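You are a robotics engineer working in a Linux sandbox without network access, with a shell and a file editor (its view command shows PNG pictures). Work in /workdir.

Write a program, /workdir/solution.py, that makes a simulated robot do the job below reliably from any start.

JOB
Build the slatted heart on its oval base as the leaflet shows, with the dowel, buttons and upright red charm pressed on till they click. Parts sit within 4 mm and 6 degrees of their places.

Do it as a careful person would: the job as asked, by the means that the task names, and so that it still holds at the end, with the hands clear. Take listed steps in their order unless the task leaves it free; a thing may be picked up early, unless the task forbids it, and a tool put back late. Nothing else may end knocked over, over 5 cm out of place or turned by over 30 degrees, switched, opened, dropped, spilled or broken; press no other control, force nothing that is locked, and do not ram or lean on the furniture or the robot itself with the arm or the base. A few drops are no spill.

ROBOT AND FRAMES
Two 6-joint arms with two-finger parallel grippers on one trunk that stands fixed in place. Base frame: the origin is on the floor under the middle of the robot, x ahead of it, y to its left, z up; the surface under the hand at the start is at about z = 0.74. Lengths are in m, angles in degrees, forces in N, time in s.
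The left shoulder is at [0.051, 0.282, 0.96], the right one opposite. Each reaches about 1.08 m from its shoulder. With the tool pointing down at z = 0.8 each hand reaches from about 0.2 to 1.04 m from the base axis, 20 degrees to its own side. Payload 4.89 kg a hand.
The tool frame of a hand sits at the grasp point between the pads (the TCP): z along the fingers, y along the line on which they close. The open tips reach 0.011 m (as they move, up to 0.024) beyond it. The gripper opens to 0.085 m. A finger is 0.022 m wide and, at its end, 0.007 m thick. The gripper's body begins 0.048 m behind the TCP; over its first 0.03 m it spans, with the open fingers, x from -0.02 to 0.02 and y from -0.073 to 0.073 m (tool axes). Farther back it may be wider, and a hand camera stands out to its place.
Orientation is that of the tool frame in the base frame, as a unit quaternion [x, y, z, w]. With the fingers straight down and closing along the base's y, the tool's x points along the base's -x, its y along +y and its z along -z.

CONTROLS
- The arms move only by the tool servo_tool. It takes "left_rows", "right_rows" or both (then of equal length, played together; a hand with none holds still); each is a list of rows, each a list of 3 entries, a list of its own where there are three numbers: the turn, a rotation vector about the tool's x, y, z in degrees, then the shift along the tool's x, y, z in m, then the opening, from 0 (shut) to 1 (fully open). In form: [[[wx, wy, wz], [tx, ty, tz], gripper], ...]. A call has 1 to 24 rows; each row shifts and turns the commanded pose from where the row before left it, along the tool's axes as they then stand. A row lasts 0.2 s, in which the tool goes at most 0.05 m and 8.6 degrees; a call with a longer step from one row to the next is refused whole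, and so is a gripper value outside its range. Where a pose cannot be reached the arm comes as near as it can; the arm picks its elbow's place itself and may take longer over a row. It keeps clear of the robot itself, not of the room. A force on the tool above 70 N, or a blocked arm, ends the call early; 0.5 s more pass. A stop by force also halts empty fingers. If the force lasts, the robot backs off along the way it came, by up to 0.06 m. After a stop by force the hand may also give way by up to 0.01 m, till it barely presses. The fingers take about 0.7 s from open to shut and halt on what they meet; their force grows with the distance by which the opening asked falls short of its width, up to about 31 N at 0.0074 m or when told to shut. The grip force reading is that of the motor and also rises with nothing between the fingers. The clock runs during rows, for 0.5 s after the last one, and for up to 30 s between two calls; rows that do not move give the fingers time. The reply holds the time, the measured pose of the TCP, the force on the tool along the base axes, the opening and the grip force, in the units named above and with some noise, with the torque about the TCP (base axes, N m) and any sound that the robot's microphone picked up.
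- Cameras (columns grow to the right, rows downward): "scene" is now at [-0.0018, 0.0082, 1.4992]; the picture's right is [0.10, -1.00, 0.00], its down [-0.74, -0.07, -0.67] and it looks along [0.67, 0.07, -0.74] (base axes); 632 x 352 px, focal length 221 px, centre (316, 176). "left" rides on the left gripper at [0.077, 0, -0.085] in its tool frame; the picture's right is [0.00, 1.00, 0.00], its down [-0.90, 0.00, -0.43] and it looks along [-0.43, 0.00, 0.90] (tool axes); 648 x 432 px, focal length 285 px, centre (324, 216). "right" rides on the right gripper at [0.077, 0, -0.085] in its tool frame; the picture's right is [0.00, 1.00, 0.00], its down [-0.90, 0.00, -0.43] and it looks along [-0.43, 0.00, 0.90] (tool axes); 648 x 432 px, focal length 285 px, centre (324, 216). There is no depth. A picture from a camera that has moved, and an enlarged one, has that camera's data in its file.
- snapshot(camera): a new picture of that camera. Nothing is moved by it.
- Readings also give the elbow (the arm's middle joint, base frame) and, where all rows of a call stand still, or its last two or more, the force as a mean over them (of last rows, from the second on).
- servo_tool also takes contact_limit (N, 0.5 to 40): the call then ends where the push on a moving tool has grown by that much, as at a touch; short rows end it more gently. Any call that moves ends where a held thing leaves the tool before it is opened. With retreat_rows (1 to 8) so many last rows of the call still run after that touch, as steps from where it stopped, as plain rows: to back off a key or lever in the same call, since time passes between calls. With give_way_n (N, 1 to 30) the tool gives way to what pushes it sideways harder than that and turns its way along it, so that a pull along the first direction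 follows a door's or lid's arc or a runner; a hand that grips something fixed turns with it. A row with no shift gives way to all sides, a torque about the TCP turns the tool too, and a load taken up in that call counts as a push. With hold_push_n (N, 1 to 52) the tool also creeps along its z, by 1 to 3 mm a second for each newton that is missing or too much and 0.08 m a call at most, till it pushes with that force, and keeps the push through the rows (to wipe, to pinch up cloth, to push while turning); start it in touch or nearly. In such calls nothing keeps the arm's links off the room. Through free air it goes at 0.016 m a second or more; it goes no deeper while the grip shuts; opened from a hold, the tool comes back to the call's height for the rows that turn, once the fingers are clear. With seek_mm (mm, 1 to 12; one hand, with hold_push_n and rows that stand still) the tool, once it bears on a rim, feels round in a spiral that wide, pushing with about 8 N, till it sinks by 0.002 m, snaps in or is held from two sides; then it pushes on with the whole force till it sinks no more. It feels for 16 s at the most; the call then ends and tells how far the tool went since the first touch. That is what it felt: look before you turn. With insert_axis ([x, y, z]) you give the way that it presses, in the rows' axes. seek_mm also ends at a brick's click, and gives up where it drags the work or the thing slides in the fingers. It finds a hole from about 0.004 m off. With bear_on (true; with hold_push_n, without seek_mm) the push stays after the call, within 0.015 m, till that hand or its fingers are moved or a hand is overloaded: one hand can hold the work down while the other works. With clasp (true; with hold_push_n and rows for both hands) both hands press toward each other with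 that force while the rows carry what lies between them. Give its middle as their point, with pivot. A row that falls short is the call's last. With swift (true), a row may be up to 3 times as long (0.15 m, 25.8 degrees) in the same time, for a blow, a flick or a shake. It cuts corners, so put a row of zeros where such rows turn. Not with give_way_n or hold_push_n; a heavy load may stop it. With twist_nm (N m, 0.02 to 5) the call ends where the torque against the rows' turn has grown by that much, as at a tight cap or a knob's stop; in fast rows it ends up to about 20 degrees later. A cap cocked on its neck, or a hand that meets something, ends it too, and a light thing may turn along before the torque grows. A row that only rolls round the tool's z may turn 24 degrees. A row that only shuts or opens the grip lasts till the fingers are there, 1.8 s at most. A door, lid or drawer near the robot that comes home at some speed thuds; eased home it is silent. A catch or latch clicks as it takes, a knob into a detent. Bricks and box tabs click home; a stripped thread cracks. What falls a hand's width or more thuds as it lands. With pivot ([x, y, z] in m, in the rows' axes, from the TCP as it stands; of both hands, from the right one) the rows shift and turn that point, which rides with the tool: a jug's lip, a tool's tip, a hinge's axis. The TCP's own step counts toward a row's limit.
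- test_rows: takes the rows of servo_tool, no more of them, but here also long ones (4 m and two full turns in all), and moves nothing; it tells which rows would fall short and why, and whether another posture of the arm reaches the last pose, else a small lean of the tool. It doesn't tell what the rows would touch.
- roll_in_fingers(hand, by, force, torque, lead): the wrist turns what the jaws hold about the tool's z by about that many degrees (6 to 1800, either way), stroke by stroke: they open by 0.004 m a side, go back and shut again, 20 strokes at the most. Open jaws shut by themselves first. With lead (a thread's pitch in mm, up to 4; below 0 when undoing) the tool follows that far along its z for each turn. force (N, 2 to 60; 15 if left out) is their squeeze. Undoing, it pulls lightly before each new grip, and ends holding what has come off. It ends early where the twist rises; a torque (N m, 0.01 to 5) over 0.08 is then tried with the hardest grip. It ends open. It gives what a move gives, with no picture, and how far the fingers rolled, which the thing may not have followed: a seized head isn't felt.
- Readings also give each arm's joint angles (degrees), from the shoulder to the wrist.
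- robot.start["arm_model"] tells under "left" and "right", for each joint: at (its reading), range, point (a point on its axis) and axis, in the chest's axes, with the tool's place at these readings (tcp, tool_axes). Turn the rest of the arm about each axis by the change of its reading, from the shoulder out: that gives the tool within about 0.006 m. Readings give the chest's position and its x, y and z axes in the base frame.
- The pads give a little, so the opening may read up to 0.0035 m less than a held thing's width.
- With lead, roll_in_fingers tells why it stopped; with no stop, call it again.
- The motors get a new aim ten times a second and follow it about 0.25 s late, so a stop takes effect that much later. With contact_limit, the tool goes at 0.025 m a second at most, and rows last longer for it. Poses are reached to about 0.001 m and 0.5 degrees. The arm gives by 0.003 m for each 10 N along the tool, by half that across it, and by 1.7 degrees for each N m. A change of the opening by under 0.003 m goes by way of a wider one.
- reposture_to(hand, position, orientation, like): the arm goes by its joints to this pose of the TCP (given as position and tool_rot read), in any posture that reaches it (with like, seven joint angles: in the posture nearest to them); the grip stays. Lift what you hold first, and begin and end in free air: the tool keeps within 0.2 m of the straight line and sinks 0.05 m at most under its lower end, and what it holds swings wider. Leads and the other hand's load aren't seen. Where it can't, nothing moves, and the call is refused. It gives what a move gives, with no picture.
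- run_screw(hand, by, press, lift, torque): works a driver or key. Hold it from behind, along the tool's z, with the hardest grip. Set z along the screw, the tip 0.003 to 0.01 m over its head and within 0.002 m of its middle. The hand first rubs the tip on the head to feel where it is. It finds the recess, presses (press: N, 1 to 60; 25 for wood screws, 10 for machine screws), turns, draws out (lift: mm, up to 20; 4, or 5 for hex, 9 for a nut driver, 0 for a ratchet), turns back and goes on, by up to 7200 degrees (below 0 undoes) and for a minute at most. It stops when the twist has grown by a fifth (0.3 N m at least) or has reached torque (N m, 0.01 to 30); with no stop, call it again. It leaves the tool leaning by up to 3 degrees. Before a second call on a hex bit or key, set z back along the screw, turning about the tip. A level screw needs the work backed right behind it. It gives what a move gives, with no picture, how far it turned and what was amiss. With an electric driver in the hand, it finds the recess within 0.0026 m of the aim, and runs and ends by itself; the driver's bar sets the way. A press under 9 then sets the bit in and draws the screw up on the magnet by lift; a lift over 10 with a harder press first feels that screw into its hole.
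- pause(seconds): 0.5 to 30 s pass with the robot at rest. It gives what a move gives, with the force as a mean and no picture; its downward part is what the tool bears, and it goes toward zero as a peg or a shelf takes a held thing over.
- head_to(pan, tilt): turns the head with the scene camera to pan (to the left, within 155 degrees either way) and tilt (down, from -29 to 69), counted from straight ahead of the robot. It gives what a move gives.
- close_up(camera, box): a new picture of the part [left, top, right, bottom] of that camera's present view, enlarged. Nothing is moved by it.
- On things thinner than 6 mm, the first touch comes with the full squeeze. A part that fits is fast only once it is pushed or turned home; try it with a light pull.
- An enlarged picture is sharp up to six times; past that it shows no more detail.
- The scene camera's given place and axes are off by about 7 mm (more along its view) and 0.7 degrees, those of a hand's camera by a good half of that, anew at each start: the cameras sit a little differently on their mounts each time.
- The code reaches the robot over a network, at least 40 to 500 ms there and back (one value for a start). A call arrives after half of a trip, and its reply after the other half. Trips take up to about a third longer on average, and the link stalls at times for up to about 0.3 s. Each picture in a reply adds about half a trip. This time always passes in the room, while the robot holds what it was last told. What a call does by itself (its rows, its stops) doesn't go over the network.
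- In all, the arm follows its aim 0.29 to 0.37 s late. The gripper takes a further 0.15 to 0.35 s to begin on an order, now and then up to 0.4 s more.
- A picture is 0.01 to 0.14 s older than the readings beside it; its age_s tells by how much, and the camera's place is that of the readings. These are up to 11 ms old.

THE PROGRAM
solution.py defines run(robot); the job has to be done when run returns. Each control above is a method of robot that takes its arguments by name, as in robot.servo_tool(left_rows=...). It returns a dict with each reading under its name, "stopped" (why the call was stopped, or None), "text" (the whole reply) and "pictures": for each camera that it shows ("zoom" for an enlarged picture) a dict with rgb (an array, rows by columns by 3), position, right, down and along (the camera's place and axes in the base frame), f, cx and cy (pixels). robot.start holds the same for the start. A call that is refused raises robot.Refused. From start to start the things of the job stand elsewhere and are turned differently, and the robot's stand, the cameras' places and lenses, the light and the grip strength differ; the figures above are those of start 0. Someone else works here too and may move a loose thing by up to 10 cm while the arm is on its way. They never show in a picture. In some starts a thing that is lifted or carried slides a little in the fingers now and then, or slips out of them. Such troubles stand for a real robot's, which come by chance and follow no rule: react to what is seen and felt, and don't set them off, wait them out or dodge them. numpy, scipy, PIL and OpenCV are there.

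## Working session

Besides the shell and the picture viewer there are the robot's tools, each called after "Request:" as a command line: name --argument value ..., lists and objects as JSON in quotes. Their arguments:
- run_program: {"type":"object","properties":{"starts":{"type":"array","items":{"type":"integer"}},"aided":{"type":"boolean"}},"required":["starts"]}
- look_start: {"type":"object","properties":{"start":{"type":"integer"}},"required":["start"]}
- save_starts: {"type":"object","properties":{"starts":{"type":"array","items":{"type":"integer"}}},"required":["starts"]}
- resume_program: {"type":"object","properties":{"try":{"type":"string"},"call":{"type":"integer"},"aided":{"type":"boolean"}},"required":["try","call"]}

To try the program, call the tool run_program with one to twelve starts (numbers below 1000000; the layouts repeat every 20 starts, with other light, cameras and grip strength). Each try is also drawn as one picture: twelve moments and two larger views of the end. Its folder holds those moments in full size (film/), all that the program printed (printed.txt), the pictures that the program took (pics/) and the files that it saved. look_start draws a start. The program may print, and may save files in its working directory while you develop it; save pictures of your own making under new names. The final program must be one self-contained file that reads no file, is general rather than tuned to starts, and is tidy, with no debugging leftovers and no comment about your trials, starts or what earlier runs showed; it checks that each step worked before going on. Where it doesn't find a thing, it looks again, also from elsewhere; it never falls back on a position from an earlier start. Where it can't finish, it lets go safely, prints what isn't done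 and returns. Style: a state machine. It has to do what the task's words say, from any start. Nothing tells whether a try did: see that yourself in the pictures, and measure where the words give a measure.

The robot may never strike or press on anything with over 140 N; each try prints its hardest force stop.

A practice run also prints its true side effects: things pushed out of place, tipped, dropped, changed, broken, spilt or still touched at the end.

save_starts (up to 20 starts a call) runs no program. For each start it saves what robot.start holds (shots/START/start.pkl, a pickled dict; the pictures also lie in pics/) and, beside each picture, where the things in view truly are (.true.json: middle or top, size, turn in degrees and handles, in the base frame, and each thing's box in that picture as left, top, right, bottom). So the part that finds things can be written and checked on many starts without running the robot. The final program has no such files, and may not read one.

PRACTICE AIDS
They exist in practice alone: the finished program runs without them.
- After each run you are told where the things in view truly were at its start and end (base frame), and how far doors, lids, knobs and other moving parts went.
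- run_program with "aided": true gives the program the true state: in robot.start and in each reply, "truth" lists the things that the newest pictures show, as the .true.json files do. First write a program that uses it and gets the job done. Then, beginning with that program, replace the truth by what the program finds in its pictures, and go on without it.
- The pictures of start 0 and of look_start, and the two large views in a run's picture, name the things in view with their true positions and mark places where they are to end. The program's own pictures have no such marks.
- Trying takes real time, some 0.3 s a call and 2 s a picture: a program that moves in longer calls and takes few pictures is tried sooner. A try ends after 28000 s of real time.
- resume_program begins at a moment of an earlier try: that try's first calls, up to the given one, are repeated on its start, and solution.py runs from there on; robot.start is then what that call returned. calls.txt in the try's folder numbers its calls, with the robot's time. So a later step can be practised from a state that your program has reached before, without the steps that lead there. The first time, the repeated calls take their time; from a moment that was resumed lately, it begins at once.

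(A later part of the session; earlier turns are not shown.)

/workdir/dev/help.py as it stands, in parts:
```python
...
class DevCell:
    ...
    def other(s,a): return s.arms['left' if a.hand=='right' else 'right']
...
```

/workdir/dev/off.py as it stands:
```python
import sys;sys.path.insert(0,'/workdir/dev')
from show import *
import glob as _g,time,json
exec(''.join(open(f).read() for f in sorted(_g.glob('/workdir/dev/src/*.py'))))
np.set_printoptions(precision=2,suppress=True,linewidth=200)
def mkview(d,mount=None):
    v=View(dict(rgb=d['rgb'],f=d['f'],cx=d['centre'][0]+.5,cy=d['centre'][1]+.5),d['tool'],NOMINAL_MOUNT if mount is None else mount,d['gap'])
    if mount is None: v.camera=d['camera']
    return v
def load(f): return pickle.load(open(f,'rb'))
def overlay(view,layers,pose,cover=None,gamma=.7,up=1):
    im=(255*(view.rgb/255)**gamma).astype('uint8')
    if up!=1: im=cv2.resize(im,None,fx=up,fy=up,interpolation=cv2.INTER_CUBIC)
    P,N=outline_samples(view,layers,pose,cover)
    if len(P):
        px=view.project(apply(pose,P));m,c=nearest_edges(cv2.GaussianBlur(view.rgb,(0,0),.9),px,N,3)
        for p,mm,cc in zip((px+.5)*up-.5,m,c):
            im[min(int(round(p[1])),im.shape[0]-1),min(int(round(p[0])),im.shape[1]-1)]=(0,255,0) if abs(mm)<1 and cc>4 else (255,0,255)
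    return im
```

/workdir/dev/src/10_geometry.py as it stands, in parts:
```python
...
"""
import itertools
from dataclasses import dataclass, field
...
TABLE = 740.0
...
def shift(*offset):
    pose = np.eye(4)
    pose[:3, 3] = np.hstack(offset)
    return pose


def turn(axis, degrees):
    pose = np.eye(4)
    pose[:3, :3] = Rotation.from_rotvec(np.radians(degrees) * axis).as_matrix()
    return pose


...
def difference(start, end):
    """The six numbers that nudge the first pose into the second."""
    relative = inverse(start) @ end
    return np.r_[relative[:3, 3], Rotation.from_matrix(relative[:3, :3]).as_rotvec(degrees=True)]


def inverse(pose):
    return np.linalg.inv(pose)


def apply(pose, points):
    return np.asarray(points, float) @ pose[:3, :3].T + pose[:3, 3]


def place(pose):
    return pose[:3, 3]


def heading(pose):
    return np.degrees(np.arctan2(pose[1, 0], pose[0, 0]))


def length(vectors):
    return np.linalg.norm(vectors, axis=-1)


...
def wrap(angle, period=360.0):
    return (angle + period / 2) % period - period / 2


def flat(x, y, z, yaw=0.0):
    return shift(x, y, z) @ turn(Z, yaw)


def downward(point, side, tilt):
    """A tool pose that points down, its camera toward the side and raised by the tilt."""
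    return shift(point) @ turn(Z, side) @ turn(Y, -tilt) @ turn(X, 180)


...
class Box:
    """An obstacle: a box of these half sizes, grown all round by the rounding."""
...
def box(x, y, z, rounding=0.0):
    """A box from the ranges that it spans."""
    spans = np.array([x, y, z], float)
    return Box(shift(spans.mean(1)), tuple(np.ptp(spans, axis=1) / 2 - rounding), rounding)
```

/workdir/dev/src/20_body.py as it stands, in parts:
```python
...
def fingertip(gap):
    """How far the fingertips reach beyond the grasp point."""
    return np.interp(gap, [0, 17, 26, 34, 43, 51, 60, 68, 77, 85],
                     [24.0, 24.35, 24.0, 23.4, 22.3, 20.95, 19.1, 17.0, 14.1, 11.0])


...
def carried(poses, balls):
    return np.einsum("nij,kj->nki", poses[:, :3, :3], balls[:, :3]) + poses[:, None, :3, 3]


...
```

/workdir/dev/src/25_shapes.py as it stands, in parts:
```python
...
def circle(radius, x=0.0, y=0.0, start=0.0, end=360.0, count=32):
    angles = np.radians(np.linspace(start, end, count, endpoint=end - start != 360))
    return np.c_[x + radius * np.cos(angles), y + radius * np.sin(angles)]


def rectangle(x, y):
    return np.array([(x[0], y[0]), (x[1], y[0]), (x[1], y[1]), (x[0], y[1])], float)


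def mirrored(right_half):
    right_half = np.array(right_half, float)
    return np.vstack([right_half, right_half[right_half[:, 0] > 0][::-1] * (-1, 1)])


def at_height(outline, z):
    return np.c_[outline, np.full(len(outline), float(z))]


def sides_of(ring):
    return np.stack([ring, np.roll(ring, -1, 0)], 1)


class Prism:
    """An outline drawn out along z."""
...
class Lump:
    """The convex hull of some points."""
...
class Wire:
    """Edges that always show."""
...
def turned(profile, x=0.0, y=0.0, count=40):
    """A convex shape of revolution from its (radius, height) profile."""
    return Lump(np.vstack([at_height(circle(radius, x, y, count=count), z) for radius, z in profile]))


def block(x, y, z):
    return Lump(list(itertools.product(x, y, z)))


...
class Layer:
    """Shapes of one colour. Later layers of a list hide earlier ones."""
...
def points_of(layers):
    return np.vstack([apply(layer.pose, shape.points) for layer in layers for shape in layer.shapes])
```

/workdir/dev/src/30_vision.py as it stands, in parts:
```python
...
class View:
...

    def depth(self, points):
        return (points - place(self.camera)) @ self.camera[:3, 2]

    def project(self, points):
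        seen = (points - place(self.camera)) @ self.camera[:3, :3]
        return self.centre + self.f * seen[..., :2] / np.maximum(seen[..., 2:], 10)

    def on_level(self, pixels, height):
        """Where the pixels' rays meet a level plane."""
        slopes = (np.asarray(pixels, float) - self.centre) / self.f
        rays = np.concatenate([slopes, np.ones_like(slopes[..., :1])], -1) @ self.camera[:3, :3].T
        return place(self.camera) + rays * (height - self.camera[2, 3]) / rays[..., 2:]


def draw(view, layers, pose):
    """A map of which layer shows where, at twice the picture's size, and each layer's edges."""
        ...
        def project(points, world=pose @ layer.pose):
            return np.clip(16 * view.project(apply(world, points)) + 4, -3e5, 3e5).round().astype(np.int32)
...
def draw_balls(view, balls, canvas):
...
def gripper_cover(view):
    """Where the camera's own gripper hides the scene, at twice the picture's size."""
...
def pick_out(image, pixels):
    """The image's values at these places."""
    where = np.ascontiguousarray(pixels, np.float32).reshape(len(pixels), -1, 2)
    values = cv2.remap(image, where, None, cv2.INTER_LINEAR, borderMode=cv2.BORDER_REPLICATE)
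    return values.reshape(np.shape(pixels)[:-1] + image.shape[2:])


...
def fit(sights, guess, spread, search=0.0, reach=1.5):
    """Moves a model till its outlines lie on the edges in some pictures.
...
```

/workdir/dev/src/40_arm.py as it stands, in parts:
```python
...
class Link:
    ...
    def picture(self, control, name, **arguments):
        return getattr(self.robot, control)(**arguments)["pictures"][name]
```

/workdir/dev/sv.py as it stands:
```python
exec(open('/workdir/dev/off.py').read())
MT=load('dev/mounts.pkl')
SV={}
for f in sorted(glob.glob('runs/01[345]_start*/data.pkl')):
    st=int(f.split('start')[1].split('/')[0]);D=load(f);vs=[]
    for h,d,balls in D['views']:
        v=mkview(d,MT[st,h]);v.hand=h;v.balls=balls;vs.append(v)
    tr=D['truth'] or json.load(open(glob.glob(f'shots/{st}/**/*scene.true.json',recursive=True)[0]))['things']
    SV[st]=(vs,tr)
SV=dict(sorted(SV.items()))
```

View /workdir/pics/m.png

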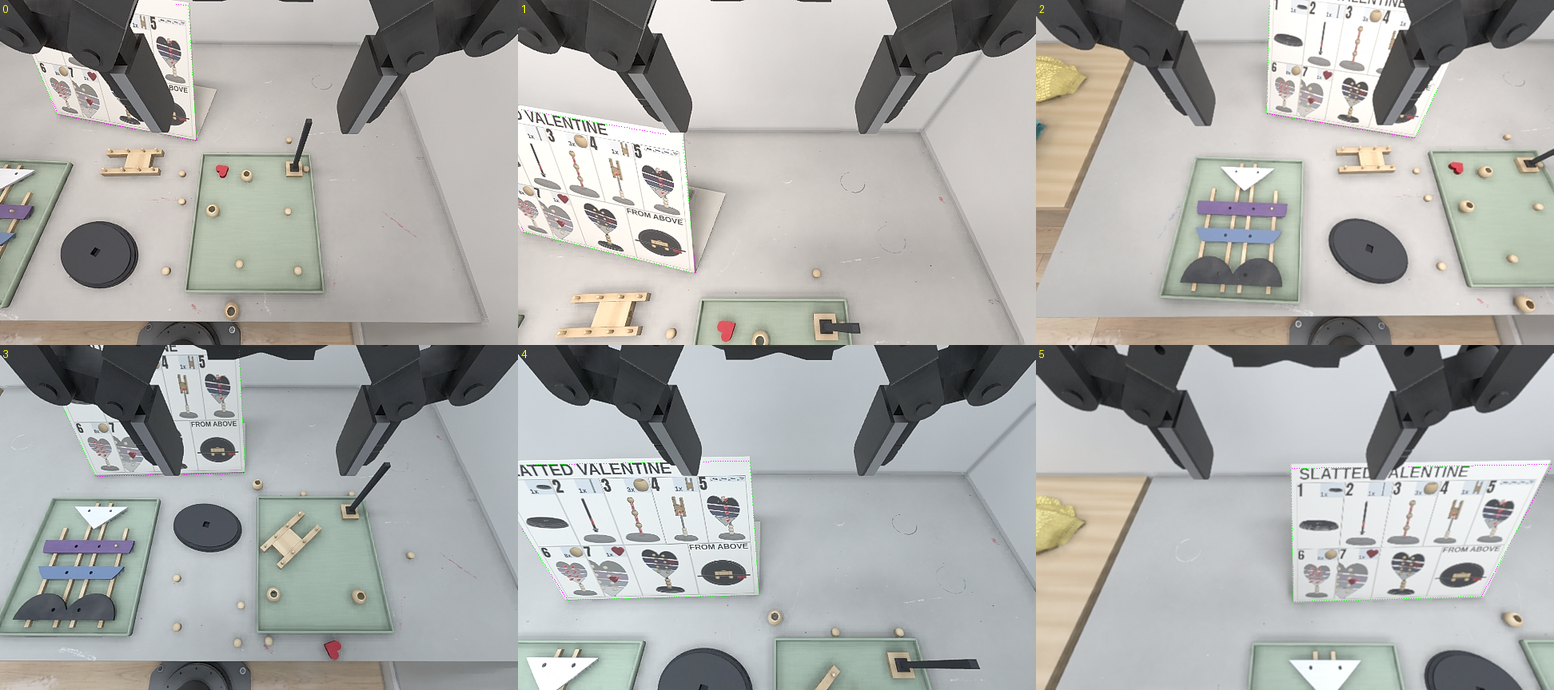

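```bash
cd /workdir && cat > dev/src/35_parts.py <<'EOF'
# ------------------------------------------------------------------ the parts
# A part's z axis points away from the face that it lies on; y is its "up" in the heart.

@dataclass
class Grip:
    """The tool's pose in a part's frame, the width between the pads there, and a penalty."""
    pose: np.ndarray
    width: float
    cost: float = 0.0


def grip(tip, side, tilt, width, cost=0.0, offset=0.0):
    """A grip with the shut fingertips at a point, the pads slid sideways by the offset."""
    return Grip(downward(tip, side, tilt) @ shift(offset, 0, -fingertip(width)), width, cost)


def low_grips(y, width, sides, tilts, above=1.3, offsets=(0,)):
    """Grips whose fingertips end just above the face that the part lies on."""
    return [grip((0, y, above + (10 - offset * np.sign(tilt)) * np.sin(np.radians(abs(tilt)))), side, tilt, width,
                 abs(tilt) / 5 + abs(offset) / 2, -offset)
            for side in sides for tilt in tilts for offset in offsets]


@dataclass(eq=False)
class Kind:
    """How a kind of thing looks, what room it takes and how it can be held."""
    name: str
    colour: str
    layers: list
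    bulk: list
    grips: list = ()
    period: float = 360.0
    count: int = 1

    @property
    def round(self):
        return self.period < 45

    @property
    def spins(self):
        """The turns about z that leave it looking the same."""
        return [turn(Z, angle) for angle in np.arange(0, 360, self.period)]


@dataclass(eq=False)
class Thing:
    kind: Kind
    pose: np.ndarray
    quality: float = 1.0

    def boxes(self):
        return [piece.moved(self.pose) for piece in self.kind.bulk]

    def layers(self, counts=True):
        return [layer.moved(self.pose, counts) for layer in self.kind.layers]


def rims(*rings):
    return Layer([Wire(np.vstack([sides_of(ring) for ring in rings]))])


def square(half, z):
    return at_height(rectangle((-half, half), (-half, half)), z)


def oval(inset, z):
    return at_height(circle(1, count=64) * (87.7 - inset, 63.5 - inset), z)


def lump(*rings):
    return Lump(np.vstack(rings))


def peg(x, y, bottom, top):
    return turned([(2.95, bottom), (2.95, top - 1.4), (1.7, top)], x, y, count=16)


def slat(name, right_half, pieces, held, extras=()):
    """A slat, its origin between the holes; held is the range in y that the pads span."""
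    holes = rims(*(at_height(circle(3.6, x, count=20), SLAT) for x in (-PEG_X, PEG_X)))
    return Kind(f"{name} slat", name, [Layer([Prism(mirrored(right_half), 0, SLAT)]), holes, *extras],
                [box((-half, half), span, (0, SLAT)) for half, span in pieces],
                low_grips(np.mean(held), np.ptp(held), (0, 180), (0, -10, 10)))


SLAT, FRAME_DEPTH, PEG_LENGTH, PEG_X, CHARM_X = 6.0, 18.0, 14.0, 27.0, 70.0
PEG_ROWS = (-60.4, -26.5, 12.5, 56.4)
DOWEL_LENGTH, COLLAR_TOP, FOOT, BEAD_HEIGHT = 199.0, 20.2, 14.3, 23.0

BASE = Kind("oval base", "black",
            [Layer([lump(oval(0, 0), oval(0, 6.9), oval(2.6, 9.5)), lump(oval(6.4, 8), oval(6.4, 16.3), oval(9.2, 19))]),
             rims(square(7.4, 19))],
            [box((-x, x), (-y, y), (0, 19), 3) for x, y in ((88, 24), (80, 41), (66, 55), (42, 64))], period=180)
DOWEL = Kind("dowel", "black",
             [Layer([lump(square(4.95, 20), square(4.95, 197.7), square(3.5, DOWEL_LENGTH)),
                     lump(square(10.9, 14.5), square(10.9, 18.3), square(9, COLLAR_TOP))]),
              Layer([lump(square(6.9, 1), square(6.9, 14.5))], counts=False)][::-1],
             [box((-5, 5), (-5, 5), (20, DOWEL_LENGTH)), box((-11, 11), (-11, 11), (0, 20))],
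             [grip((0, 0, 70), 0, tilt, 10, cost, 0) for tilt, cost in ((-45, 0), (-55, 2), (-38, 2))], period=90)
BEAD = Kind("bead", "wood",
            [Layer([turned([(np.sqrt(15 ** 2 - z ** 2), 11.5 + z) for z in np.linspace(-11.5, 11.5, 9)])]),
             rims(at_height(circle(7.5), BEAD_HEIGHT))],
            [box((-14.5, 14.5), (-14.5, 14.5), (0, BEAD_HEIGHT), 10)],
            [Grip(downward((0, 0, 11.5), 0, tilt) @ shift(offset, 0, -16.5), 29, cost)
             for tilt, offset, cost in ((56, -3, 0), (-40, 2, 1), (-48, 3, 2), (64, -4, 3))], period=15, count=3)
FRAME = Kind("frame", "wood",
             [Layer([Prism(mirrored([(0, -45.3), (20.1, -45.3), (20.1, -70.3), (33.9, -70.3),
                                     (33.9, 70.3), (20.1, 70.3), (20.1, 14.6), (0, 14.6)]), 0, FRAME_DEPTH)]),
              Layer([peg(x, y, FRAME_DEPTH, FRAME_DEPTH + PEG_LENGTH) for x in (-PEG_X, PEG_X) for y in PEG_ROWS])],
             [box((-34, 34), (-70.5, 70.5), (0, FRAME_DEPTH))]
             + [box((x - 3, x + 3), (-63.5, 59.5), (FRAME_DEPTH, FRAME_DEPTH + PEG_LENGTH)) for x in (-PEG_X, PEG_X)],
             low_grips(-10, 68, (-90,), (0, 12, 24, -12), above=3) + low_grips(-10, 68, (90,), (0, -12), above=3))
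BLACK = slat("black", [(102.6, -19.3), *circle(50.2, 52, -17, 10, 128, 13), (12.6, 15), (6, 7.6), (0, -1)],
             [(103, (-19.5, 10)), (88, (10, 33))], (-19.3, 13.5))
PURPLE = slat("purple", [(99.3, -15.3), (103, 0), (103.8, 15.4)], [(104, (-15.5, 15.5))], (-15.3, 15.4),
              [Layer([peg(CHARM_X, 0, SLAT, PEG_LENGTH)])])
BLUE = slat("blue", [(75.6, -13.7), (87.1, 0), (96.1, 14)], [(96, (-14, 14))], (-13.7, 14))
WHITE = slat("white", [(0, -49.1), (67.3, 11.5)], [(67, (-9, 11.5)), (44, (-29, -9)), (22, (-49, -29))], (-49.1, 11.5))
BUTTON = Kind("button", "wood",
              [Layer([turned([(7.5, 0), (7.95, 0.7), (7.95, 8.2), (7.3, 10.3), (5.6, 12.0), (3, 12.9)])])],
              [box((-8, 8), (-8, 8), (0, 13), 5)],
              low_grips(0, 16, (0,), (0, 12, 22, -15, -28), offsets=(0, 4, -4)), period=15, count=8)
CHARM = Kind("charm", "red",
             [Layer([Prism(mirrored([(0, -14.7), (1.2, -14.3), *circle(8.5, 8.4, 6.5, -42, 150, 14), (0, 9)]), 0, 13)])],
             [box((-17, 17), (-2, 15), (0, 13), 5), box((-9, 9), (-15, 0), (0, 13), 5)],
             low_grips(6.5, 34, (-90, 90), (0, 12, 22, -15, -28), offsets=(0, 4, -4)))
HOLDER = Kind("dowel holder", "wood", [Layer([lump(square(19.8, 0), square(19.8, 12.3))])],
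              [box((-20, 20), (-20, 20), (0, 12.5))], period=90)
TRAY = Kind("tray", "green", [Layer([block((-139, 139), (-159, 159), (0, 16))])],
            [box((-140, 140), (-160, 160), (0, 5))]
            + [box(span, (-160, 160), (0, 17)) for span in ((-140, -134), (134, 140))]
            + [box((-140, 140), span, (0, 17)) for span in ((-160, -154), (154, 160))], period=180, count=2)
RAIL_SPANS = [((x - 4, x + 4), (-145, 145 if abs(x) < 50 else 80), (5, 13)) for x in (-75, -17, 17, 75)]
RAILS = Kind("rails", "wood", [Layer([block(*spans) for spans in RAIL_SPANS])], [box(*spans) for spans in RAIL_SPANS])
LEAFLET = Kind("leaflet", "white", [Layer([Lump([(x, y, z) for x in (-210, 210) for y, z in ((-95, 0), (58, 265))])])],
               [Box(shift(0, -18, 132) @ turn(X, -30), (214, 6, 156)), box((-214, 214), (-95, 100), (0, 8)),
                box((-214, 214), (0, 100), (0, 160))])
SLATS = (WHITE, BLUE, PURPLE, BLACK)
PARTS = (BASE, FRAME, *SLATS, DOWEL, CHARM, BEAD, BUTTON)


EOF
cat > dev/src/37_spotting.py <<'EOF'
# ----------------------------------------------- spotting things by their colour

def colour_masks(view, hidden):
    """Which pixels have which of the parts' colours, judged against the table's grey."""
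    logs = np.log(cv2.GaussianBlur(view.rgb, (0, 0), 0.7) + 3)
    tint, light = logs[..., ::2] - logs[..., 1:2], logs.mean(2)
    bright = ~hidden & (light > np.percentile(light[~hidden], 30))
    samples, grey = tint[bright][::7], np.zeros(2)
    for width in (0.1, 0.06, 0.04, 0.03, 0.03):
        grey = np.average(samples, 0, np.exp(-(length(samples - grey) / width) ** 2) + 1e-12)
    red, blue = (tint - grey).transpose(2, 0, 1)
    around = cv2.medianBlur((40 * light).astype(np.uint8), 101) / 40
    level = np.median(light[bright & (length(tint - grey) < 0.04)])
    return {"green": (red < -0.055) & (blue < -0.05),
            "wood": (red - blue > 0.16) & (red > 0.03) & (red < 0.45),
            "red": red > 0.6,
            "blue": (blue - red > 0.33) & (red < -0.08),
            "purple": (red > 0.08) & (red < 0.6) & (blue > 0.27),
            "black": (light < level - 0.7) & (np.abs(red) < 0.15) & (blue > -0.05) & (blue < 0.25),
            "white": (light > around + 0.14) & (np.abs(red) < 0.07) & (np.abs(blue) < 0.11)}


def silhouette(view, layers, pose=np.eye(4)):
    """How much of each pixel the layers cover."""
    canvas = (draw(view, layers, pose)[0] > 0).astype(np.float32)
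    return cv2.resize(canvas, tuple(view.size), interpolation=cv2.INTER_AREA)


def best_match(view, signal, window, kind, poses):
    """Slides the kind's silhouettes over a window of the signal, which is 1 on its colour,
    -1 on others and 0 where unknown. Returns the best match's quality and pose."""
    best = (-1.0, None)
    corners = points_of(kind.layers)
    for pose in poses:
        pixels = view.project(apply(pose, corners))
        low, high = np.floor(pixels.min(0)).astype(int) - 4, np.ceil(pixels.max(0)).astype(int) + 5
        if (high - low > view.size).any():
            continue
        shape = silhouette(view.cropped(low, high), kind.layers, pose)
        kernel = shape - 0.8 * (cv2.dilate(shape, np.ones((7, 7))) - cv2.dilate(shape, np.ones((3, 3))))
        play = np.maximum(window[1] - window[0] - (high - low), 0) // 2 + 6 + (high - low) // 6
        first = (window[0] + window[1] - (high - low)) // 2 - play
        part = cv2.warpAffine(signal, np.c_[np.eye(2), -first], tuple(high - low + 2 * play))
        _, score, _, at = cv2.minMaxLoc(cv2.matchTemplate(part, kernel, cv2.TM_CCORR))
        if score / np.abs(kernel).sum() > best[0]:
            middle = apply(pose, corners.mean(0))
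            moved = view.on_level(view.project(middle) + first + at - low, middle[2])
            best = score / np.abs(kernel).sum(), shift(moved - middle) @ pose
    return best


def spot(view, mask, hidden, zone, kinds, level, least=0.55):
    """Explains the blobs of one colour that reach into the zone by things of these kinds."""
    signal = np.where(hidden, 0, np.where(mask, 1, -1)).astype(np.float32)
    count, labels = cv2.connectedComponents((mask & ~hidden & zone).astype(np.uint8))
    found = []
    for label in np.flatnonzero(np.bincount(labels.ravel())[1:] >= 12) + 1:
        pixels = np.argwhere(labels == label)[:, ::-1]
        for kind in kinds:
            for _ in range(kind.count):
                pixels = pixels[signal[tuple(pixels.T[::-1])] > 0]
                if len(pixels) < 12:
                    break
                corners = points_of(kind.layers)
                middle = view.on_level(pixels.mean(0), TABLE + 5 + corners[:, 2].mean())
                poses = [flat(*middle[:2], level(kind, middle), yaw) @ shift(-corners.mean(0) * (1, 1, 0))
                         for yaw in np.arange(0, kind.period, 15 if kind.round or kind is CHARM else 6)]
                if view.depth(middle) < 100 or len(pixels) < 0.45 * silhouette(view, kind.layers, poses[0]).sum():
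                    break
                quality, pose = best_match(view, signal, (pixels.min(0), pixels.max(0)), kind, poses)
                if quality < least:
                    break
                signal[cv2.dilate(silhouette(view, kind.layers, pose), np.ones((3, 3))) > 0.1] = 0
                found.append(Thing(kind, pose, quality))
    return found


def find_leaflet(sights, middle):
    """Tries places for the leaflet behind the middle of the trays; returns the best fit."""
    corners = points_of(LEAFLET.layers)[[0, 1, 3, 2]]
    outline = np.vstack([np.linspace(a, b, 14)[1:-1] for a, b in sides_of(corners)])
    poses = np.array([flat(middle[0] + x, middle[1] + y, TABLE, yaw) for x in range(260, 440, 8)
                      for y in range(-160, 161, 8) for yaw in range(-111, -68, 3)])
    points = [carried(poses, corners.mean(0) + (outline - corners.mean(0)) * grown) for grown in (0.975, 1.025)]
    worth = np.zeros(len(poses))
    for view, _, cover in sights:
        light = np.log(cv2.GaussianBlur(view.rgb.mean(2), (0, 0), 1.5) + 3)
        light[cover[::2, ::2] > 0] = light[[0, -1]] = light[:, [0, -1]] = np.nan
        inner, outer = (pick_out(light, view.project(ring)) for ring in points)
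        worth += np.nansum(np.clip(inner - outer, -0.1, 0.15), 1)
    return max((fit(sights, poses[k], (20, 20, 0.1, 0.1, 0.1, 4), reach=10) for k in np.argsort(-worth)[:12:4]),
               key=lambda found: found.support)


EOF
python3 - <<'EOF'
s=open('/workdir/dev/src/30_vision.py').read()
s=s.replace('''    def depth(self, points):''','''    def cropped(self, low, high):
        """The same camera with another frame; it has no picture."""
        part = copy.copy(self)
        part.rgb, part.size, part.centre = None, high - low, self.centre - low
        return part

    def depth(self, points):''')
open('/workdir/dev/src/30_vision.py','w').write(s)
s=open('/workdir/dev/src/10_geometry.py').read()
s=s.replace("import itertools","import copy\nimport itertools")
open('/workdir/dev/src/10_geometry.py','w').write(s)
EOF
cat > dev/det1.py <<'EOF'
exec(open('/workdir/dev/sv.py').read())
for st,(vs,tr) in SV.items():
    t=time.time();trays=[];sights=[]
    for v in vs:
        v.cover=draw_balls(v,v.balls,gripper_cover(v));v.hid=v.cover[::2,::2]>0;v.m=colour_masks(v,v.hid)
        g=cv2.morphologyEx(v.m['green'].astype('uint8'),cv2.MORPH_OPEN,np.ones((2,2)))
        g=cv2.morphologyEx(g,cv2.MORPH_CLOSE,np.ones((9,9)))
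        for c in cv2.findContours(g,cv2.RETR_EXTERNAL,cv2.CHAIN_APPROX_SIMPLE)[0]: cv2.fillPoly(g,[c],1)
        trays+=spot(v,g>0,v.hid,~v.hid,[TRAY],lambda k,p:740,.6)
    trays.sort(key=lambda t:-t.quality);keep=[]
    for t_ in trays:
        if all(length(place(t_.pose)-place(k.pose))>150 for k in keep): keep.append(t_)
    o=[]
    for k in keep:
        F=fit([(v,TRAY.layers,v.cover) for v in vs],k.pose,(10,10,.1,.1,.1,4),reach=8);o.append((place(F.pose)[:2].round(),round(heading(F.pose)),round(k.quality,2),round(F.support,2)));k.pose=F.pose
    mid=np.mean([place(k.pose) for k in keep[:2]],0)
    L=find_leaflet([(v,LEAFLET.layers,v.cover) for v in vs],mid)
    print(st,*o,'| leaflet',(place(L.pose)-mid)[:2].round(),round(heading(L.pose)),round(L.support,2),round(time.time()-t,1))
EOF
python3 dev/det1.py
```

```text
0 (array([ 681., -244.]), 90, np.float32(0.89), 0.72) (array([662., 345.]), 85, np.float32(0.87), 0.81) | leaflet [357.  52.] -89 0.8 2.1
1 (array([ 432., -295.]), 90, np.float32(0.89), 0.69) (array([412., 295.]), 89, np.float32(0.88), 0.48) | leaflet [365. -54.] -98 0.75 1.5
2 (array([ 431., -295.]), 90, np.float32(0.88), 0.73) (array([414., 322.]), 88, np.float32(0.87), 0.66) | leaflet [353.  39.] -103 0.74 1.4
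3 (array([ 781., -245.]), 90, np.float32(0.9), 0.63) (array([776., 376.]), 82, np.float32(0.82), 0.78) | leaflet [333. -93.] -104 0.78 2.5
4 (array([ 782., -245.]), 90, np.float32(0.91), 0.7) (array([784., 367.]), 77, np.float32(0.82), 0.99) | leaflet [328.  -1.] -89 0.85 2.6
5 (array([543., 197.]), 90, np.float32(0.87), 0.54) (array([ 538., -394.]), 90, np.float32(0.85), 0.48) | leaflet [340.  46.] -85 0.5 2.4
6 (array([ 731., -294.]), 90, np.float32(0.9), 0.67) (array([745., 314.]), 86, np.float32(0.8), 0.63) | leaflet [335.  36.] -95 0.76 3.2
7 (array([ 681., -244.]), 90, np.float32(0.9), 0.72) (array([695., 344.]), 86, np.float32(0.79), 0.73) | leaflet [326.   5.] -88 0.79 2.7
8 (array([528., 358.]), 85, np.float32(0.74), 0.6) (array([ 530., -245.]), 90, np.float32(0.7), 0.69) | leaflet [321.   1.] -82 0.78 2.3
9 (array([ 630., -295.]), 90, np.float32(0.9), 0.7) (array([609., 305.]), 85, np.float32(0.88), 0.77) | leaflet [364.  26.] -83 0.78 2.8
10 (array([ 430., -195.]), 90, np.float32(0.88), 0.69) (array([443., 420.]), 89, np.float32(0.88), 0.91) | leaflet [319. -27.] -85 0.84 2.3
11 (array([ 635., -309.]), 90, np.float32(0.9), 0.68) (array([630., 332.]), 86, np.float32(0.65), 0.74) | leaflet [339. -16.] -78 0.78 3.4
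12 (array([ 436., -391.]), 90, np.float32(0.9), 0.72) (array([427., 145.]), 90, np.float32(0.89), 0.9) | leaflet [335. 114.] -88 0.84 2.5
13 (array([ 431., -294.]), 90, np.float32(0.89), 0.73) (array([418., 330.]), 89, np.float32(0.88), 0.69) | leaflet [338. -17.] -76 0.75 1.5
15 (array([ 431., -244.]), 90, np.float32(0.89), 0.72) (array([440., 383.]), 90, np.float32(0.88), 0.75) | leaflet [327.   2.] -97 0.75 1.8
16 (array([ 731., -195.]), 90, np.float32(0.89), 0.72) (array([735., 354.]), 89, np.float32(0.8), 0.73) | leaflet [320. -52.] -89 0.78 2.7
```

```bash
cd /workdir && cat > dev/det2.py <<'EOF'
exec(open('/workdir/dev/sv.py').read())
import copy
def tray(a,b,z): return [Layer([lump(at_height(rectangle((-a,a),(-a-20,a+20)),0),at_height(rectangle((-b,b),(-b-20,b+20)),z))])]
R={}
for st,(vs,tr) in SV.items():
    d=[o for o in tr if 'dowel' in o['name']][0];T=flat(d['centre'][0]*1000,d['centre'][1]*1000,740,d['yaw'])@shift(-95,-120,0)
    S=[]
    for v in vs:
        v.cover=draw_balls(v,v.balls,gripper_cover(v));v.hid=v.cover[::2,::2]>0;v.m=colour_masks(v,v.hid)
        g=cv2.morphologyEx(v.m['green'].astype('uint8'),cv2.MORPH_OPEN,np.ones((3,3)))
        g=cv2.morphologyEx(g,cv2.MORPH_CLOSE,np.ones((9,9)))
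        w=copy.copy(v);w.rgb=np.dstack([g*60.]*3).astype('float32');S.append(w)
    o=[]
    for m in((139,139,16),(137,139,16),(135,139,16),(138,138,16),(140,140,16)):
        F=fit([(w,tray(*m),w.cover) for w in S],T@shift(3,3,0),(10,10,.1,.1,.1,4),reach=8);o.append((difference(T,F.pose)[[0,1,5]].round(1),round(F.support,2)))
    print(st,*o)
EOF
python3 dev/det2.py | sed 's/array//g'
```

```text
0 (([0.5, 4.4, 0. ]), 0.89) (([-0.5,  3.3, -0.1]), 0.94) (([-1.2,  2.1, -0.4]), 0.87) (([0.2, 4.3, 0. ]), 0.91) (([-0. ,  4.5, -0. ]), 0.77)
1 (([1.7, 6.1, 0.1]), 0.82) (([0.9, 6.1, 0.2]), 0.88) (([-0.3,  6.1,  0.1]), 0.83) (([2.2, 7.5, 0.2]), 0.67) (([0.7, 5.2, 0. ]), 0.81)
2 (([ 1.1,  3.6, -0. ]), 0.86) (([ 0.2,  3.6, -0.1]), 0.87) (([ 0. ,  3.6, -0. ]), 0.82) (([ 1. ,  6.1, -0.1]), 0.74) (([ 1.,  4., -0.]), 0.92)
3 (([ 0.7,  3. , -0. ]), 0.96) (([-0. ,  1.9, -0.2]), 0.92) (([ 0.3,  1.7, -0.2]), 0.74) (([-0. ,  2.8, -0. ]), 0.87) (([ 1.,  3., -0.]), 0.9)
4 (([0.6, 4.9, 0.1]), 0.94) (([0.1, 4.5, 0.1]), 0.9) (([0.4, 4.4, 0.2]), 0.77) (([-0.2,  5.4,  0.1]), 0.79) (([0.9, 5.1, 0. ]), 0.92)
5 (([-1.1,  6.1, -0.1]), 0.63) (([-1.5,  6.4, -0.3]), 0.5) (([-1.5,  6.5, -0.3]), 0.5) (([-3.1,  7.4, -0.3]), 0.36) (([-1. ,  5.6, -0.1]), 0.62)
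6 (([0.6, 3.4, 0.2]), 0.86) (([-0.7,  3.1,  0.1]), 0.86) (([-0.8,  2.8,  0. ]), 0.74) (([-0.9,  3.6,  0.1]), 0.76) (([0.6, 3.5, 0.1]), 0.86)
7 (([-0.5,  4.9, -0.1]), 0.93) (([-1.6,  5.1, -0.2]), 0.76) (([-1.5,  5.3, -0.1]), 0.63) (([-1.7,  5.9, -0.1]), 0.75) (([-0.2,  4.6, -0. ]), 0.88)
8 (([0.8, 3.3, 0.1]), 0.87) (([-0.1,  1.4,  0.1]), 0.83) (([0. , 1. , 0.1]), 0.71) (([0.5, 2.4, 0.2]), 0.76) (([ 0.7,  3.5, -0.1]), 0.86)
9 (([1. , 4.3, 0.1]), 0.95) (([-0.2,  4.3,  0.1]), 0.92) (([-0.7,  4.6,  0.1]), 0.83) (([0.8, 5.3, 0.1]), 0.81) (([0.6, 3.7, 0.1]), 0.94)
10 (([ 0.6,  3.6, -0. ]), 0.91) (([-0.1,  3.5, -0. ]), 0.88) (([ 0.3,  3.5, -0.1]), 0.77) (([0.2, 4.9, 0.2]), 0.66) (([ 1. ,  3.4, -0.1]), 0.92)
11 (([-0.2,  6. , -0.1]), 0.98) (([-1.2,  5.8, -0.2]), 0.98) (([-1.6,  6. , -0.3]), 0.85) (([-0.2,  6.8, -0.2]), 0.86) (([-0.5,  5.3, -0.1]), 0.95)
12 (([0.4, 5.7, 0. ]), 0.8) (([-0.9,  6.2,  0.1]), 0.89) (([-1.1,  7.3,  0.4]), 0.76) (([-0.2,  8.6,  0. ]), 0.68) (([0.1, 6.4, 0.1]), 0.91)
13 (([-0.1,  4.7,  0.1]), 0.86) (([-1. ,  4.8,  0. ]), 0.82) (([-0.7,  4.7, -0. ]), 0.7) (([-1.4,  6.2, -0. ]), 0.67) (([ 0.2,  3.9, -0. ]), 0.95)
15 (([0.1, 5.9, 0.1]), 0.81) (([-1.1,  5.9,  0.1]), 0.75) (([-1. ,  6. ,  0.1]), 0.63) (([-0.9,  7.1,  0.1]), 0.69) (([0.3, 4.6, 0. ]), 0.95)
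16 (([ 1.1,  4.1, -0. ]), 0.93) (([ 0.7,  3.6, -0.1]), 0.94) (([ 1. ,  3.5, -0.1]), 0.78) (([ 0.1,  3.9, -0. ]), 0.79) (([ 1.6,  4.3, -0. ]), 0.84)
```

```bash
cd /workdir && python3 - <<'EOF'
s=open('/workdir/dev/src/35_parts.py').read()
s=s.replace('[Layer([block((-139, 139), (-159, 159), (0, 16))])]','[Layer([block((-139.7, 139.7), (-159.7, 159.7), (1, 16.3))])]')
open('/workdir/dev/src/35_parts.py','w').write(s)
s=open('/workdir/dev/src/37_spotting.py').read()
s=s.replace('''def find_leaflet(sights, middle):''','''def find_trays(looks):
    """The trays that the pictures show, from right to left; a look is (view, cover)."""
    sights, spotted = [], []
    for view, cover in looks:
        hidden = cover[::2, ::2] > 0
        green = colour_masks(view, hidden)["green"].astype(np.uint8)
        green = cv2.morphologyEx(cv2.morphologyEx(green, cv2.MORPH_OPEN, np.ones((3, 3))), cv2.MORPH_CLOSE, np.ones((9, 9)))
        cv2.drawContours(green, cv2.findContours(green, cv2.RETR_EXTERNAL, cv2.CHAIN_APPROX_SIMPLE)[0], -1, 1, -1)
        spotted += spot(view, green > 0, hidden, ~hidden, [TRAY], lambda kind, point: TABLE)
        painted = copy.copy(view)
        painted.rgb = np.dstack([60 * green] * 3).astype(np.float32)
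        sights.append((painted, TRAY.layers, cover))
    trays = []
    for tray in sorted(spotted, key=lambda thing: -thing.quality):
        if all(length(place(tray.pose) - place(other.pose)) > 200 for other in trays):
            pose = fit(sights, tray.pose, (10, 10, 0.1, 0.1, 0.1, 4), reach=8).pose
            trays.append(Thing(TRAY, flat(*place(pose)[:2], TABLE, heading(pose) % 180 - 180)))
    return sorted(trays[:2], key=lambda tray: tray.pose[1, 3])


def find_leaflet(looks, middle):''').replace('''    for view, _, cover in sights:
        light''','''    for view, cover in looks:
        light''').replace('''    return max((fit(sights, poses[k]''','''    sights = [(view, LEAFLET.layers, cover) for view, cover in looks]
    return max((fit(sights, poses[k]''')
open('/workdir/dev/src/37_spotting.py','w').write(s)
EOF
cat > dev/src/38_scene.py <<'EOF'
# ------------------------------------------------------ what is known of the table

class Scene:
    """The trays, the leaflet, the loose parts and the parts that are built in."""

    def __init__(self, trays, leaflet):
        self.trays, self.leaflet = trays, Thing(LEAFLET, leaflet)
        self.rails = Thing(RAILS, trays[1].pose)
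        self.loose, self.built = [], []
        corners = np.vstack([points_of(tray.layers()) for tray in trays])
        self.low, self.high = corners.min(0)[:2], corners.max(0)[:2]
        self.zone = np.array([self.low - (75, 230), self.high + (190, 110)])
        self.walls = [box((-500, 2000), (-2000, min(-610, self.low[1] - 270)), (0, 2000)),
                      box((leaflet[0, 3] + 170, 2000), (-2000, 2000), (0, 2000))]

    def all(self, kind):
        return [thing for thing in self.loose if thing.kind is kind]

    def level(self, kind, point):
        """The height of what a thing of this kind would lie on there."""
        for tray in self.trays:
            if (np.abs(apply(inverse(tray.pose), point)[:2]) < (137, 157)).all():
                return TABLE + (13 if tray is self.trays[1] and kind in (*SLATS, FRAME) else 5)
        return TABLE

    def obstacles(self, without=()):
        things = [*self.trays, self.rails, self.leaflet, *self.loose, *self.built]
        return self.walls + [piece for thing in things if thing not in without for piece in thing.boxes()]

    def covers(self, view, things):
        layers = [layer for thing in things for layer in thing.layers()]
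        return cv2.dilate(silhouette(view, layers), np.ones((5, 5))) > 0.2 if layers else False

    def update(self, view, cover):
        """Takes in a picture from above: drops what is plainly gone, adds what shows."""
        masks = colour_masks(view, cover[::2, ::2] > 0)
        hidden = (cover[::2, ::2] > 0) | self.covers(view, [self.leaflet, *self.built])
        ground = view.on_level(np.indices(view.size).T, TABLE + 10)
        zone = ((ground[..., :2] > self.zone[0]) & (ground[..., :2] < self.zone[1])).all(2)
        zone &= (length(ground - place(view.camera)) < 760) & (view.depth(ground) > 0)
        for thing in list(self.loose):
            middle = apply(thing.pose, points_of(thing.kind.layers).mean(0))
            shape = silhouette(view, thing.layers()) > 0.6
            pixel = view.project(middle)
            if thing.kind is not HOLDER and (pixel > 20).all() and (pixel < view.size - 20).all() \
                    and shape.any() and (zone & ~hidden)[shape].mean() > 0.8 \
                    and masks[thing.kind.colour][shape & ~hidden].mean() < 0.25:
                self.loose.remove(thing)
        for colour in ("black", "white", "blue", "purple", "red", "wood"):
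            kinds = [kind for kind in PARTS if kind.colour == colour
                     and sum(thing.kind is kind for thing in self.built) < kind.count]
            if colour == "wood":
                hidden |= self.covers(view, [self.rails, *self.all(HOLDER), *self.all(DOWEL), *self.all(PURPLE)])
            for thing in spot(view, masks[colour], hidden, zone, kinds, self.level):
                self.add(thing)

    def add(self, thing):
        """Notes a sighting, unless a better one stands for the same thing."""
        def same(other):
            apart = length((place(other.pose) - place(thing.pose))[:2])
            return other.kind is thing.kind and thing.kind.count == 1 or (
                other.kind.colour == thing.kind.colour and apart < 13)

        rivals = list(filter(same, self.loose))
        if all(thing.quality > rival.quality for rival in rivals):
            self.loose = [other for other in self.loose if other not in rivals] + [thing]
            if thing.kind is DOWEL and not self.built:
                self.loose = [other for other in self.loose if other.kind is not HOLDER] + [Thing(HOLDER, thing.pose, 2)]


EOF
cat > dev/det3.py <<'EOF'
exec(open('/workdir/dev/sv.py').read())
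NAME={'oval base':BASE,'large bead':BEAD,'batten frame':FRAME,'white slat':WHITE,'blue slat':BLUE,'purple slat':PURPLE,'black slat':BLACK,'square dowel':DOWEL,'wooden button':BUTTON,'red heart charm':CHARM}
def centre(t): P=points_of(t.kind.layers);return apply(t.pose,(P.min(0)+P.max(0))/2)
SC={}
for st,(vs,tr) in SV.items():
    if len(sys.argv)>1 and str(st) not in sys.argv: continue
    t=time.time();looks=[(v,draw_balls(v,v.balls,gripper_cover(v))) for v in vs]
    trays=find_trays(looks);sc=Scene(trays,find_leaflet(looks,np.mean([place(k.pose) for k in trays],0)).pose)
    for l in looks: sc.update(*l)
    o=[];used=[];err=[]
    for g in tr:
        if g['name'] not in NAME: continue
        k=NAME[g['name']];c=np.array(g['centre'])*1000;b=min(sc.all(k),key=lambda t:length(centre(t)-c),default=None)
        if b is None or length(centre(b)-c)>12: o.append(f"MISS {k.name} {c[:2]}");continue
        used.append(b);e=length(centre(b)-c);a=0 if k.round else abs(wrap(heading(b.pose)-g['yaw'],k.period))
        if e>4 or a>6 or b.quality<.65: o.append(f'{k.name} e{e:.0f} a{a:.0f} q{b.quality:.2f}')
    print(st,[len(sc.all(k)) for k in PARTS],*o,'| other',[(t.kind.name,*place(t.pose)[:2].round().tolist(),round(float(t.quality),2)) for t in sc.loose if t not in used and t.kind is not HOLDER and (t.quality<.75 or len(sc.all(t.kind))>t.kind.count)],round(time.time()-t,1))
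    SC[st]=dict(trays=[t.pose for t in sc.trays],leaflet=sc.leaflet.pose,loose=[(t.kind.name,t.pose) for t in sc.loose])
if len(sys.argv)==1: pickle.dump(SC,open('dev/scenes.pkl','wb'))
EOF
python3 dev/det3.py
```

```text
0 [1, 1, 1, 1, 1, 1, 0, 1, 7, 12] oval base e5 a5 q0.84 MISS dowel [ 800. -340.] | other [('bead', 417.0, -438.0, 0.58), ('bead', 794.0, -347.0, 0.69), ('charm', 729.0, -312.0, 0.71), ('button', 604.0, -142.0, 0.88), ('button', 747.0, -473.0, 0.93), ('button', 813.0, -328.0, 0.67), ('button', 814.0, -354.0, 0.66), ('button', 789.0, -328.0, 0.63), ('bead', 444.0, 448.0, 0.57), ('bead', 443.0, 501.0, 0.72), ('button', 668.0, -127.0, 0.7)] 6.1
1 [1, 1, 1, 1, 1, 1, 1, 1, 13, 8] purple slat e2 a179 q0.74 dowel e5 a18 q0.59 | other [('charm', 528.0, -508.0, 0.73), ('bead', 212.0, -472.0, 0.62), ('bead', 212.0, -283.0, 0.6), ('bead', 213.0, -439.0, 0.56), ('bead', 212.0, -68.0, 0.63), ('button', 505.0, -396.0, 0.68), ('bead', 211.0, 7.0, 0.61), ('bead', 210.0, -172.0, 0.59), ('bead', 211.0, -134.0, 0.57), ('bead', 211.0, 222.0, 0.6), ('bead', 211.0, 255.0, 0.57), ('bead', 210.0, 288.0, 0.56)] 6.0
2 [1, 1, 1, 1, 1, 1, 1, 1, 13, 7] MISS white slat [513. 317.] purple slat e1 a177 q0.73 dowel e5 a18 q0.72 MISS button [ 550. -421.] | other [('bead', 212.0, -464.0, 0.65), ('bead', 211.0, -282.0, 0.62), ('bead', 212.0, -431.0, 0.56), ('bead', 212.0, -67.0, 0.62), ('bead', 210.0, -167.0, 0.66), ('bead', 210.0, 8.0, 0.62), ('bead', 211.0, -129.0, 0.57), ('bead', 212.0, 222.0, 0.61), ('bead', 212.0, 255.0, 0.57), ('bead', 212.0, 289.0, 0.57)] 5.6
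3 [1, 1, 1, 1, 1, 1, 1, 1, 15, 11] MISS white slat [880. 362.] purple slat e2 a178 q0.79 dowel e11 a18 q0.74 | other [('bead', 539.0, -414.0, 0.56), ('bead', 539.0, -378.0, 0.58), ('button', 783.0, -142.0, 0.66), ('button', 786.0, -196.0, 0.59), ('bead', 559.0, -412.0, 0.62), ('bead', 559.0, -377.0, 0.57), ('button', 808.0, -448.0, 0.94), ('bead', 533.0, -145.0, 0.63), ('bead', 537.0, 424.0, 0.56), ('bead', 537.0, 391.0, 0.56), ('bead', 517.0, 480.0, 0.58), ('bead', 541.0, 512.0, 0.59), ('button', 546.0, -30.0, 0.74), ('bead', 557.0, -138.0, 0.62), ('bead', 556.0, -102.0, 0.56), ('bead', 558.0, 491.0, 0.56), ('button', 682.0, -37.0, 0.91)] 8.5
4 [1, 1, 1, 1, 1, 1, 1, 0, 13, 22] MISS white slat [886. 347.] dowel e11 a18 q0.69 | other [('bead', 539.0, -381.0, 0.58), ('bead', 544.0, -287.0, 0.7), ('bead', 633.0, 19.0, 0.6), ('button', 616.0, -29.0, 0.61), ('button', 740.0, -58.0, 0.6), ('bead', 537.0, -413.0, 0.57), ('button', 893.0, -353.0, 0.64), ('button', 892.0, -331.0, 0.63), ('button', 915.0, -329.0, 0.72), ('button', 918.0, -357.0, 0.62), ('button', 705.0, -52.0, 0.65), ('button', 855.0, -398.0, 0.95), ('button', 900.0, -263.0, 0.76), ('bead', 538.0, 426.0, 0.55), ('button', 549.0, 527.0, 0.56), ('bead', 544.0, -30.0, 0.64), ('button', 549.0, 274.0, 0.57), ('button', 552.0, 301.0, 0.59), ('button', 550.0, 325.0, 0.58), ('bead', 558.0, 656.0, 0.59), ('bead', 536.0, -134.0, 0.57), ('bead', 558.0, 617.0, 0.57), ('bead', 726.0, -59.0, 0.61), ('button', 749.0, -12.0, 0.78), ('button', 729.0, -7.0, 0.59), ('button', 710.0, -3.0, 0.59)] 9.1
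5 [0, 1, 0, 0, 1, 1, 1, 1, 4, 5] MISS oval base [ 643. -123.] MISS white slat [641. 188.] MISS blue slat [346. 164.] purple slat e2 a179 q0.82 dowel e5 a24 q0.69 MISS button [393. -21.] MISS button [381. -77.] | other [('bead', 308.0, -289.0, 0.63)] 6.0
6 [1, 1, 1, 1, 1, 1, 1, 1, 6, 9] blue slat e4 a3 q0.79 dowel e7 a30 q0.76 | other [('bead', 494.0, -440.0, 0.56), ('bead', 495.0, 218.0, 0.63), ('button', 847.0, -402.0, 0.61), ('button', 637.0, -408.0, 0.79), ('charm', 942.0, -347.0, 0.67), ('button', 841.0, -508.0, 0.92), ('bead', 491.0, 404.0, 0.55)] 7.6
7 [1, 1, 1, 1, 1, 1, 1, 1, 13, 16] dowel e4 a24 q0.78 | other [('bead', 437.0, 184.0, 0.6), ('bead', 446.0, -413.0, 0.6), ('bead', 452.0, 248.0, 0.63), ('button', 813.0, -329.0, 0.64), ('button', 790.0, -351.0, 0.61), ('button', 787.0, -331.0, 0.61), ('button', 815.0, -355.0, 0.57), ('bead', 722.0, -178.0, 0.61), ('button', 781.0, -136.0, 0.8), ('button', 772.0, -190.0, 0.76), ('button', 811.0, -233.0, 0.85), ('bead', 448.0, 430.0, 0.6), ('button', 457.0, 478.0, 0.82), ('button', 495.0, -137.0, 0.89), ('bead', 655.0, -175.0, 0.61), ('bead', 699.0, -176.0, 0.62), ('button', 657.0, -126.0, 0.65), ('bead', 748.0, -140.0, 0.65), ('bead', 749.0, -181.0, 0.64), ('bead', 714.0, -134.0, 0.64)] 8.0
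8 [1, 1, 1, 1, 1, 1, 1, 1, 5, 12] dowel e4 a36 q0.61 charm e1 a14 q0.69 | other [('bead', 307.0, -420.0, 0.59), ('button', 409.0, -346.0, 0.81), ('button', 450.0, -353.0, 0.81), ('button', 663.0, -327.0, 0.68), ('button', 640.0, -352.0, 0.62), ('button', 638.0, -329.0, 0.7), ('button', 662.0, -356.0, 0.57), ('bead', 307.0, -143.0, 0.59), ('button', 344.0, -129.0, 0.91)] 5.9
9 [1, 1, 1, 1, 1, 1, 1, 1, 7, 17] dowel e6 a42 q0.75 | other [('button', 763.0, -380.0, 0.68), ('button', 741.0, -404.0, 0.64), ('button', 741.0, -382.0, 0.63), ('charm', 595.0, -398.0, 0.74), ('bead', 530.0, 30.0, 0.62), ('button', 579.0, 17.0, 0.74), ('button', 619.0, -497.0, 0.96), ('bead', 403.0, 402.0, 0.62), ('bead', 399.0, 334.0, 0.56), ('button', 461.0, -80.0, 0.9), ('bead', 532.0, 75.0, 0.66), ('button', 590.0, 65.0, 0.78), ('button', 571.0, 68.0, 0.65), ('button', 556.0, 73.0, 0.66), ('button', 561.0, 16.0, 0.61), ('button', 543.0, 20.0, 0.59)] 6.8
10 [1, 1, 1, 1, 1, 1, 0, 1, 13, 12] MISS dowel [ 550. -290.] | other [('bead', 198.0, -404.0, 0.6), ('bead', 210.0, -373.0, 0.55), ('bead', 210.0, -46.0, 0.63), ('bead', 211.0, -9.0, 0.57), ('button', 494.0, -78.0, 0.83), ('button', 562.0, -304.0, 0.78), ('button', 534.0, -304.0, 0.76), ('button', 536.0, -277.0, 0.67), ('button', 561.0, -277.0, 0.66), ('bead', 212.0, 221.0, 0.62), ('bead', 211.0, 256.0, 0.56), ('bead', 211.0, 291.0, 0.57), ('bead', 212.0, -128.0, 0.64), ('bead', 211.0, 7.0, 0.62), ('bead', 211.0, -27.0, 0.56), ('button', 387.0, 30.0, 0.89)] 5.8
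11 [1, 1, 1, 1, 1, 1, 1, 1, 5, 19] MISS white slat [733. 324.] dowel e5 a36 q0.74 | other [('bead', 401.0, -423.0, 0.57), ('button', 409.0, -446.0, 0.62), ('button', 769.0, -395.0, 0.65), ('button', 746.0, -418.0, 0.65), ('button', 747.0, -396.0, 0.63), ('charm', 694.0, -365.0, 0.7), ('button', 540.0, -304.0, 0.9), ('button', 629.0, -318.0, 0.81), ('button', 759.0, -206.0, 0.77), ('button', 759.0, -262.0, 0.76), ('button', 738.0, -260.0, 0.67), ('button', 738.0, -206.0, 0.68), ('button', 719.0, -261.0, 0.64), ('button', 720.0, -206.0, 0.62), ('bead', 405.0, 404.0, 0.62), ('button', 634.0, -212.0, 0.57)] 7.0
12 [1, 1, 1, 1, 1, 1, 1, 1, 15, 10] purple slat e2 a180 q0.81 dowel e4 a42 q0.77 | other [('bead', 213.0, -482.0, 0.65), ('bead', 214.0, -447.0, 0.55), ('bead', 213.0, -43.0, 0.63), ('bead', 214.0, -6.0, 0.57), ('button', 259.0, -218.0, 0.9), ('button', 287.0, -92.0, 0.93), ('button', 329.0, -222.0, 0.9), ('button', 541.0, -367.0, 0.72), ('button', 526.0, -352.0, 0.57), ('bead', 212.0, -209.0, 0.65), ('bead', 211.0, 7.0, 0.62), ('bead', 213.0, -171.0, 0.56), ('bead', 212.0, 220.0, 0.61), ('bead', 212.0, 252.0, 0.55), ('bead', 212.0, 285.0, 0.56), ('button', 263.0, -280.0, 0.85), ('bead', 422.0, -314.0, 0.56), ('bead', 459.0, -282.0, 0.55)] 6.6
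13 [1, 1, 1, 1, 1, 1, 1, 1, 13, 16] MISS dowel [ 550. -390.] | other [('bead', 211.0, -471.0, 0.67), ('bead', 210.0, -281.0, 0.6), ('bead', 211.0, -437.0, 0.56), ('bead', 212.0, -66.0, 0.64), ('button', 248.0, -351.0, 0.92), ('button', 376.0, -483.0, 0.87), ('button', 551.0, -247.0, 0.75), ('button', 530.0, -246.0, 0.65), ('button', 551.0, -191.0, 0.78), ('button', 529.0, -190.0, 0.69), ('button', 536.0, -404.0, 0.73), ('button', 562.0, -403.0, 0.71), ('button', 537.0, -378.0, 0.71), ('button', 562.0, -378.0, 0.69), ('bead', 209.0, -189.0, 0.69), ('bead', 211.0, 9.0, 0.62), ('bead', 210.0, -27.0, 0.56), ('bead', 211.0, 220.0, 0.61), ('bead', 211.0, 255.0, 0.56), ('bead', 212.0, 289.0, 0.57), ('button', 355.0, -143.0, 0.96), ('dowel', 531.0, 75.0, 0.64)] 7.1
15 [1, 1, 1, 1, 1, 1, 0, 1, 15, 14] MISS dowel [ 550. -340.] | other [('charm', 342.0, -276.0, 0.74), ('bead', 212.0, -423.0, 0.63), ('bead', 210.0, -258.0, 0.6), ('bead', 212.0, -390.0, 0.57), ('bead', 211.0, -41.0, 0.62), ('bead', 211.0, 208.0, 0.59), ('bead', 211.0, -5.0, 0.57), ('button', 565.0, -330.0, 0.72), ('button', 540.0, -329.0, 0.69), ('button', 536.0, -353.0, 0.77), ('button', 563.0, -354.0, 0.78), ('button', 544.0, -456.0, 0.99), ('button', 636.0, -423.0, 0.95), ('bead', 212.0, -143.0, 0.65), ('bead', 212.0, 8.0, 0.62), ('bead', 212.0, -27.0, 0.57), ('bead', 211.0, 225.0, 0.61), ('bead', 211.0, 259.0, 0.57), ('bead', 211.0, 293.0, 0.57), ('button', 544.0, -175.0, 0.78), ('button', 534.0, -197.0, 0.65)] 6.2
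16 [1, 1, 1, 1, 1, 1, 1, 1, 7, 13] MISS white slat [841. 352.] dowel e9 a6 q0.61 | other [('bead', 492.0, -394.0, 0.56), ('button', 504.0, 263.0, 0.59), ('button', 564.0, -311.0, 0.97), ('bead', 848.0, -295.0, 0.66), ('button', 865.0, -304.0, 0.65), ('button', 842.0, -280.0, 0.66), ('button', 866.0, -278.0, 0.73), ('charm', 866.0, -387.0, 0.69), ('button', 969.0, -336.0, 0.81), ('bead', 491.0, -124.0, 0.56), ('bead', 491.0, 507.0, 0.77), ('button', 504.0, 543.0, 0.68)] 8.2
```

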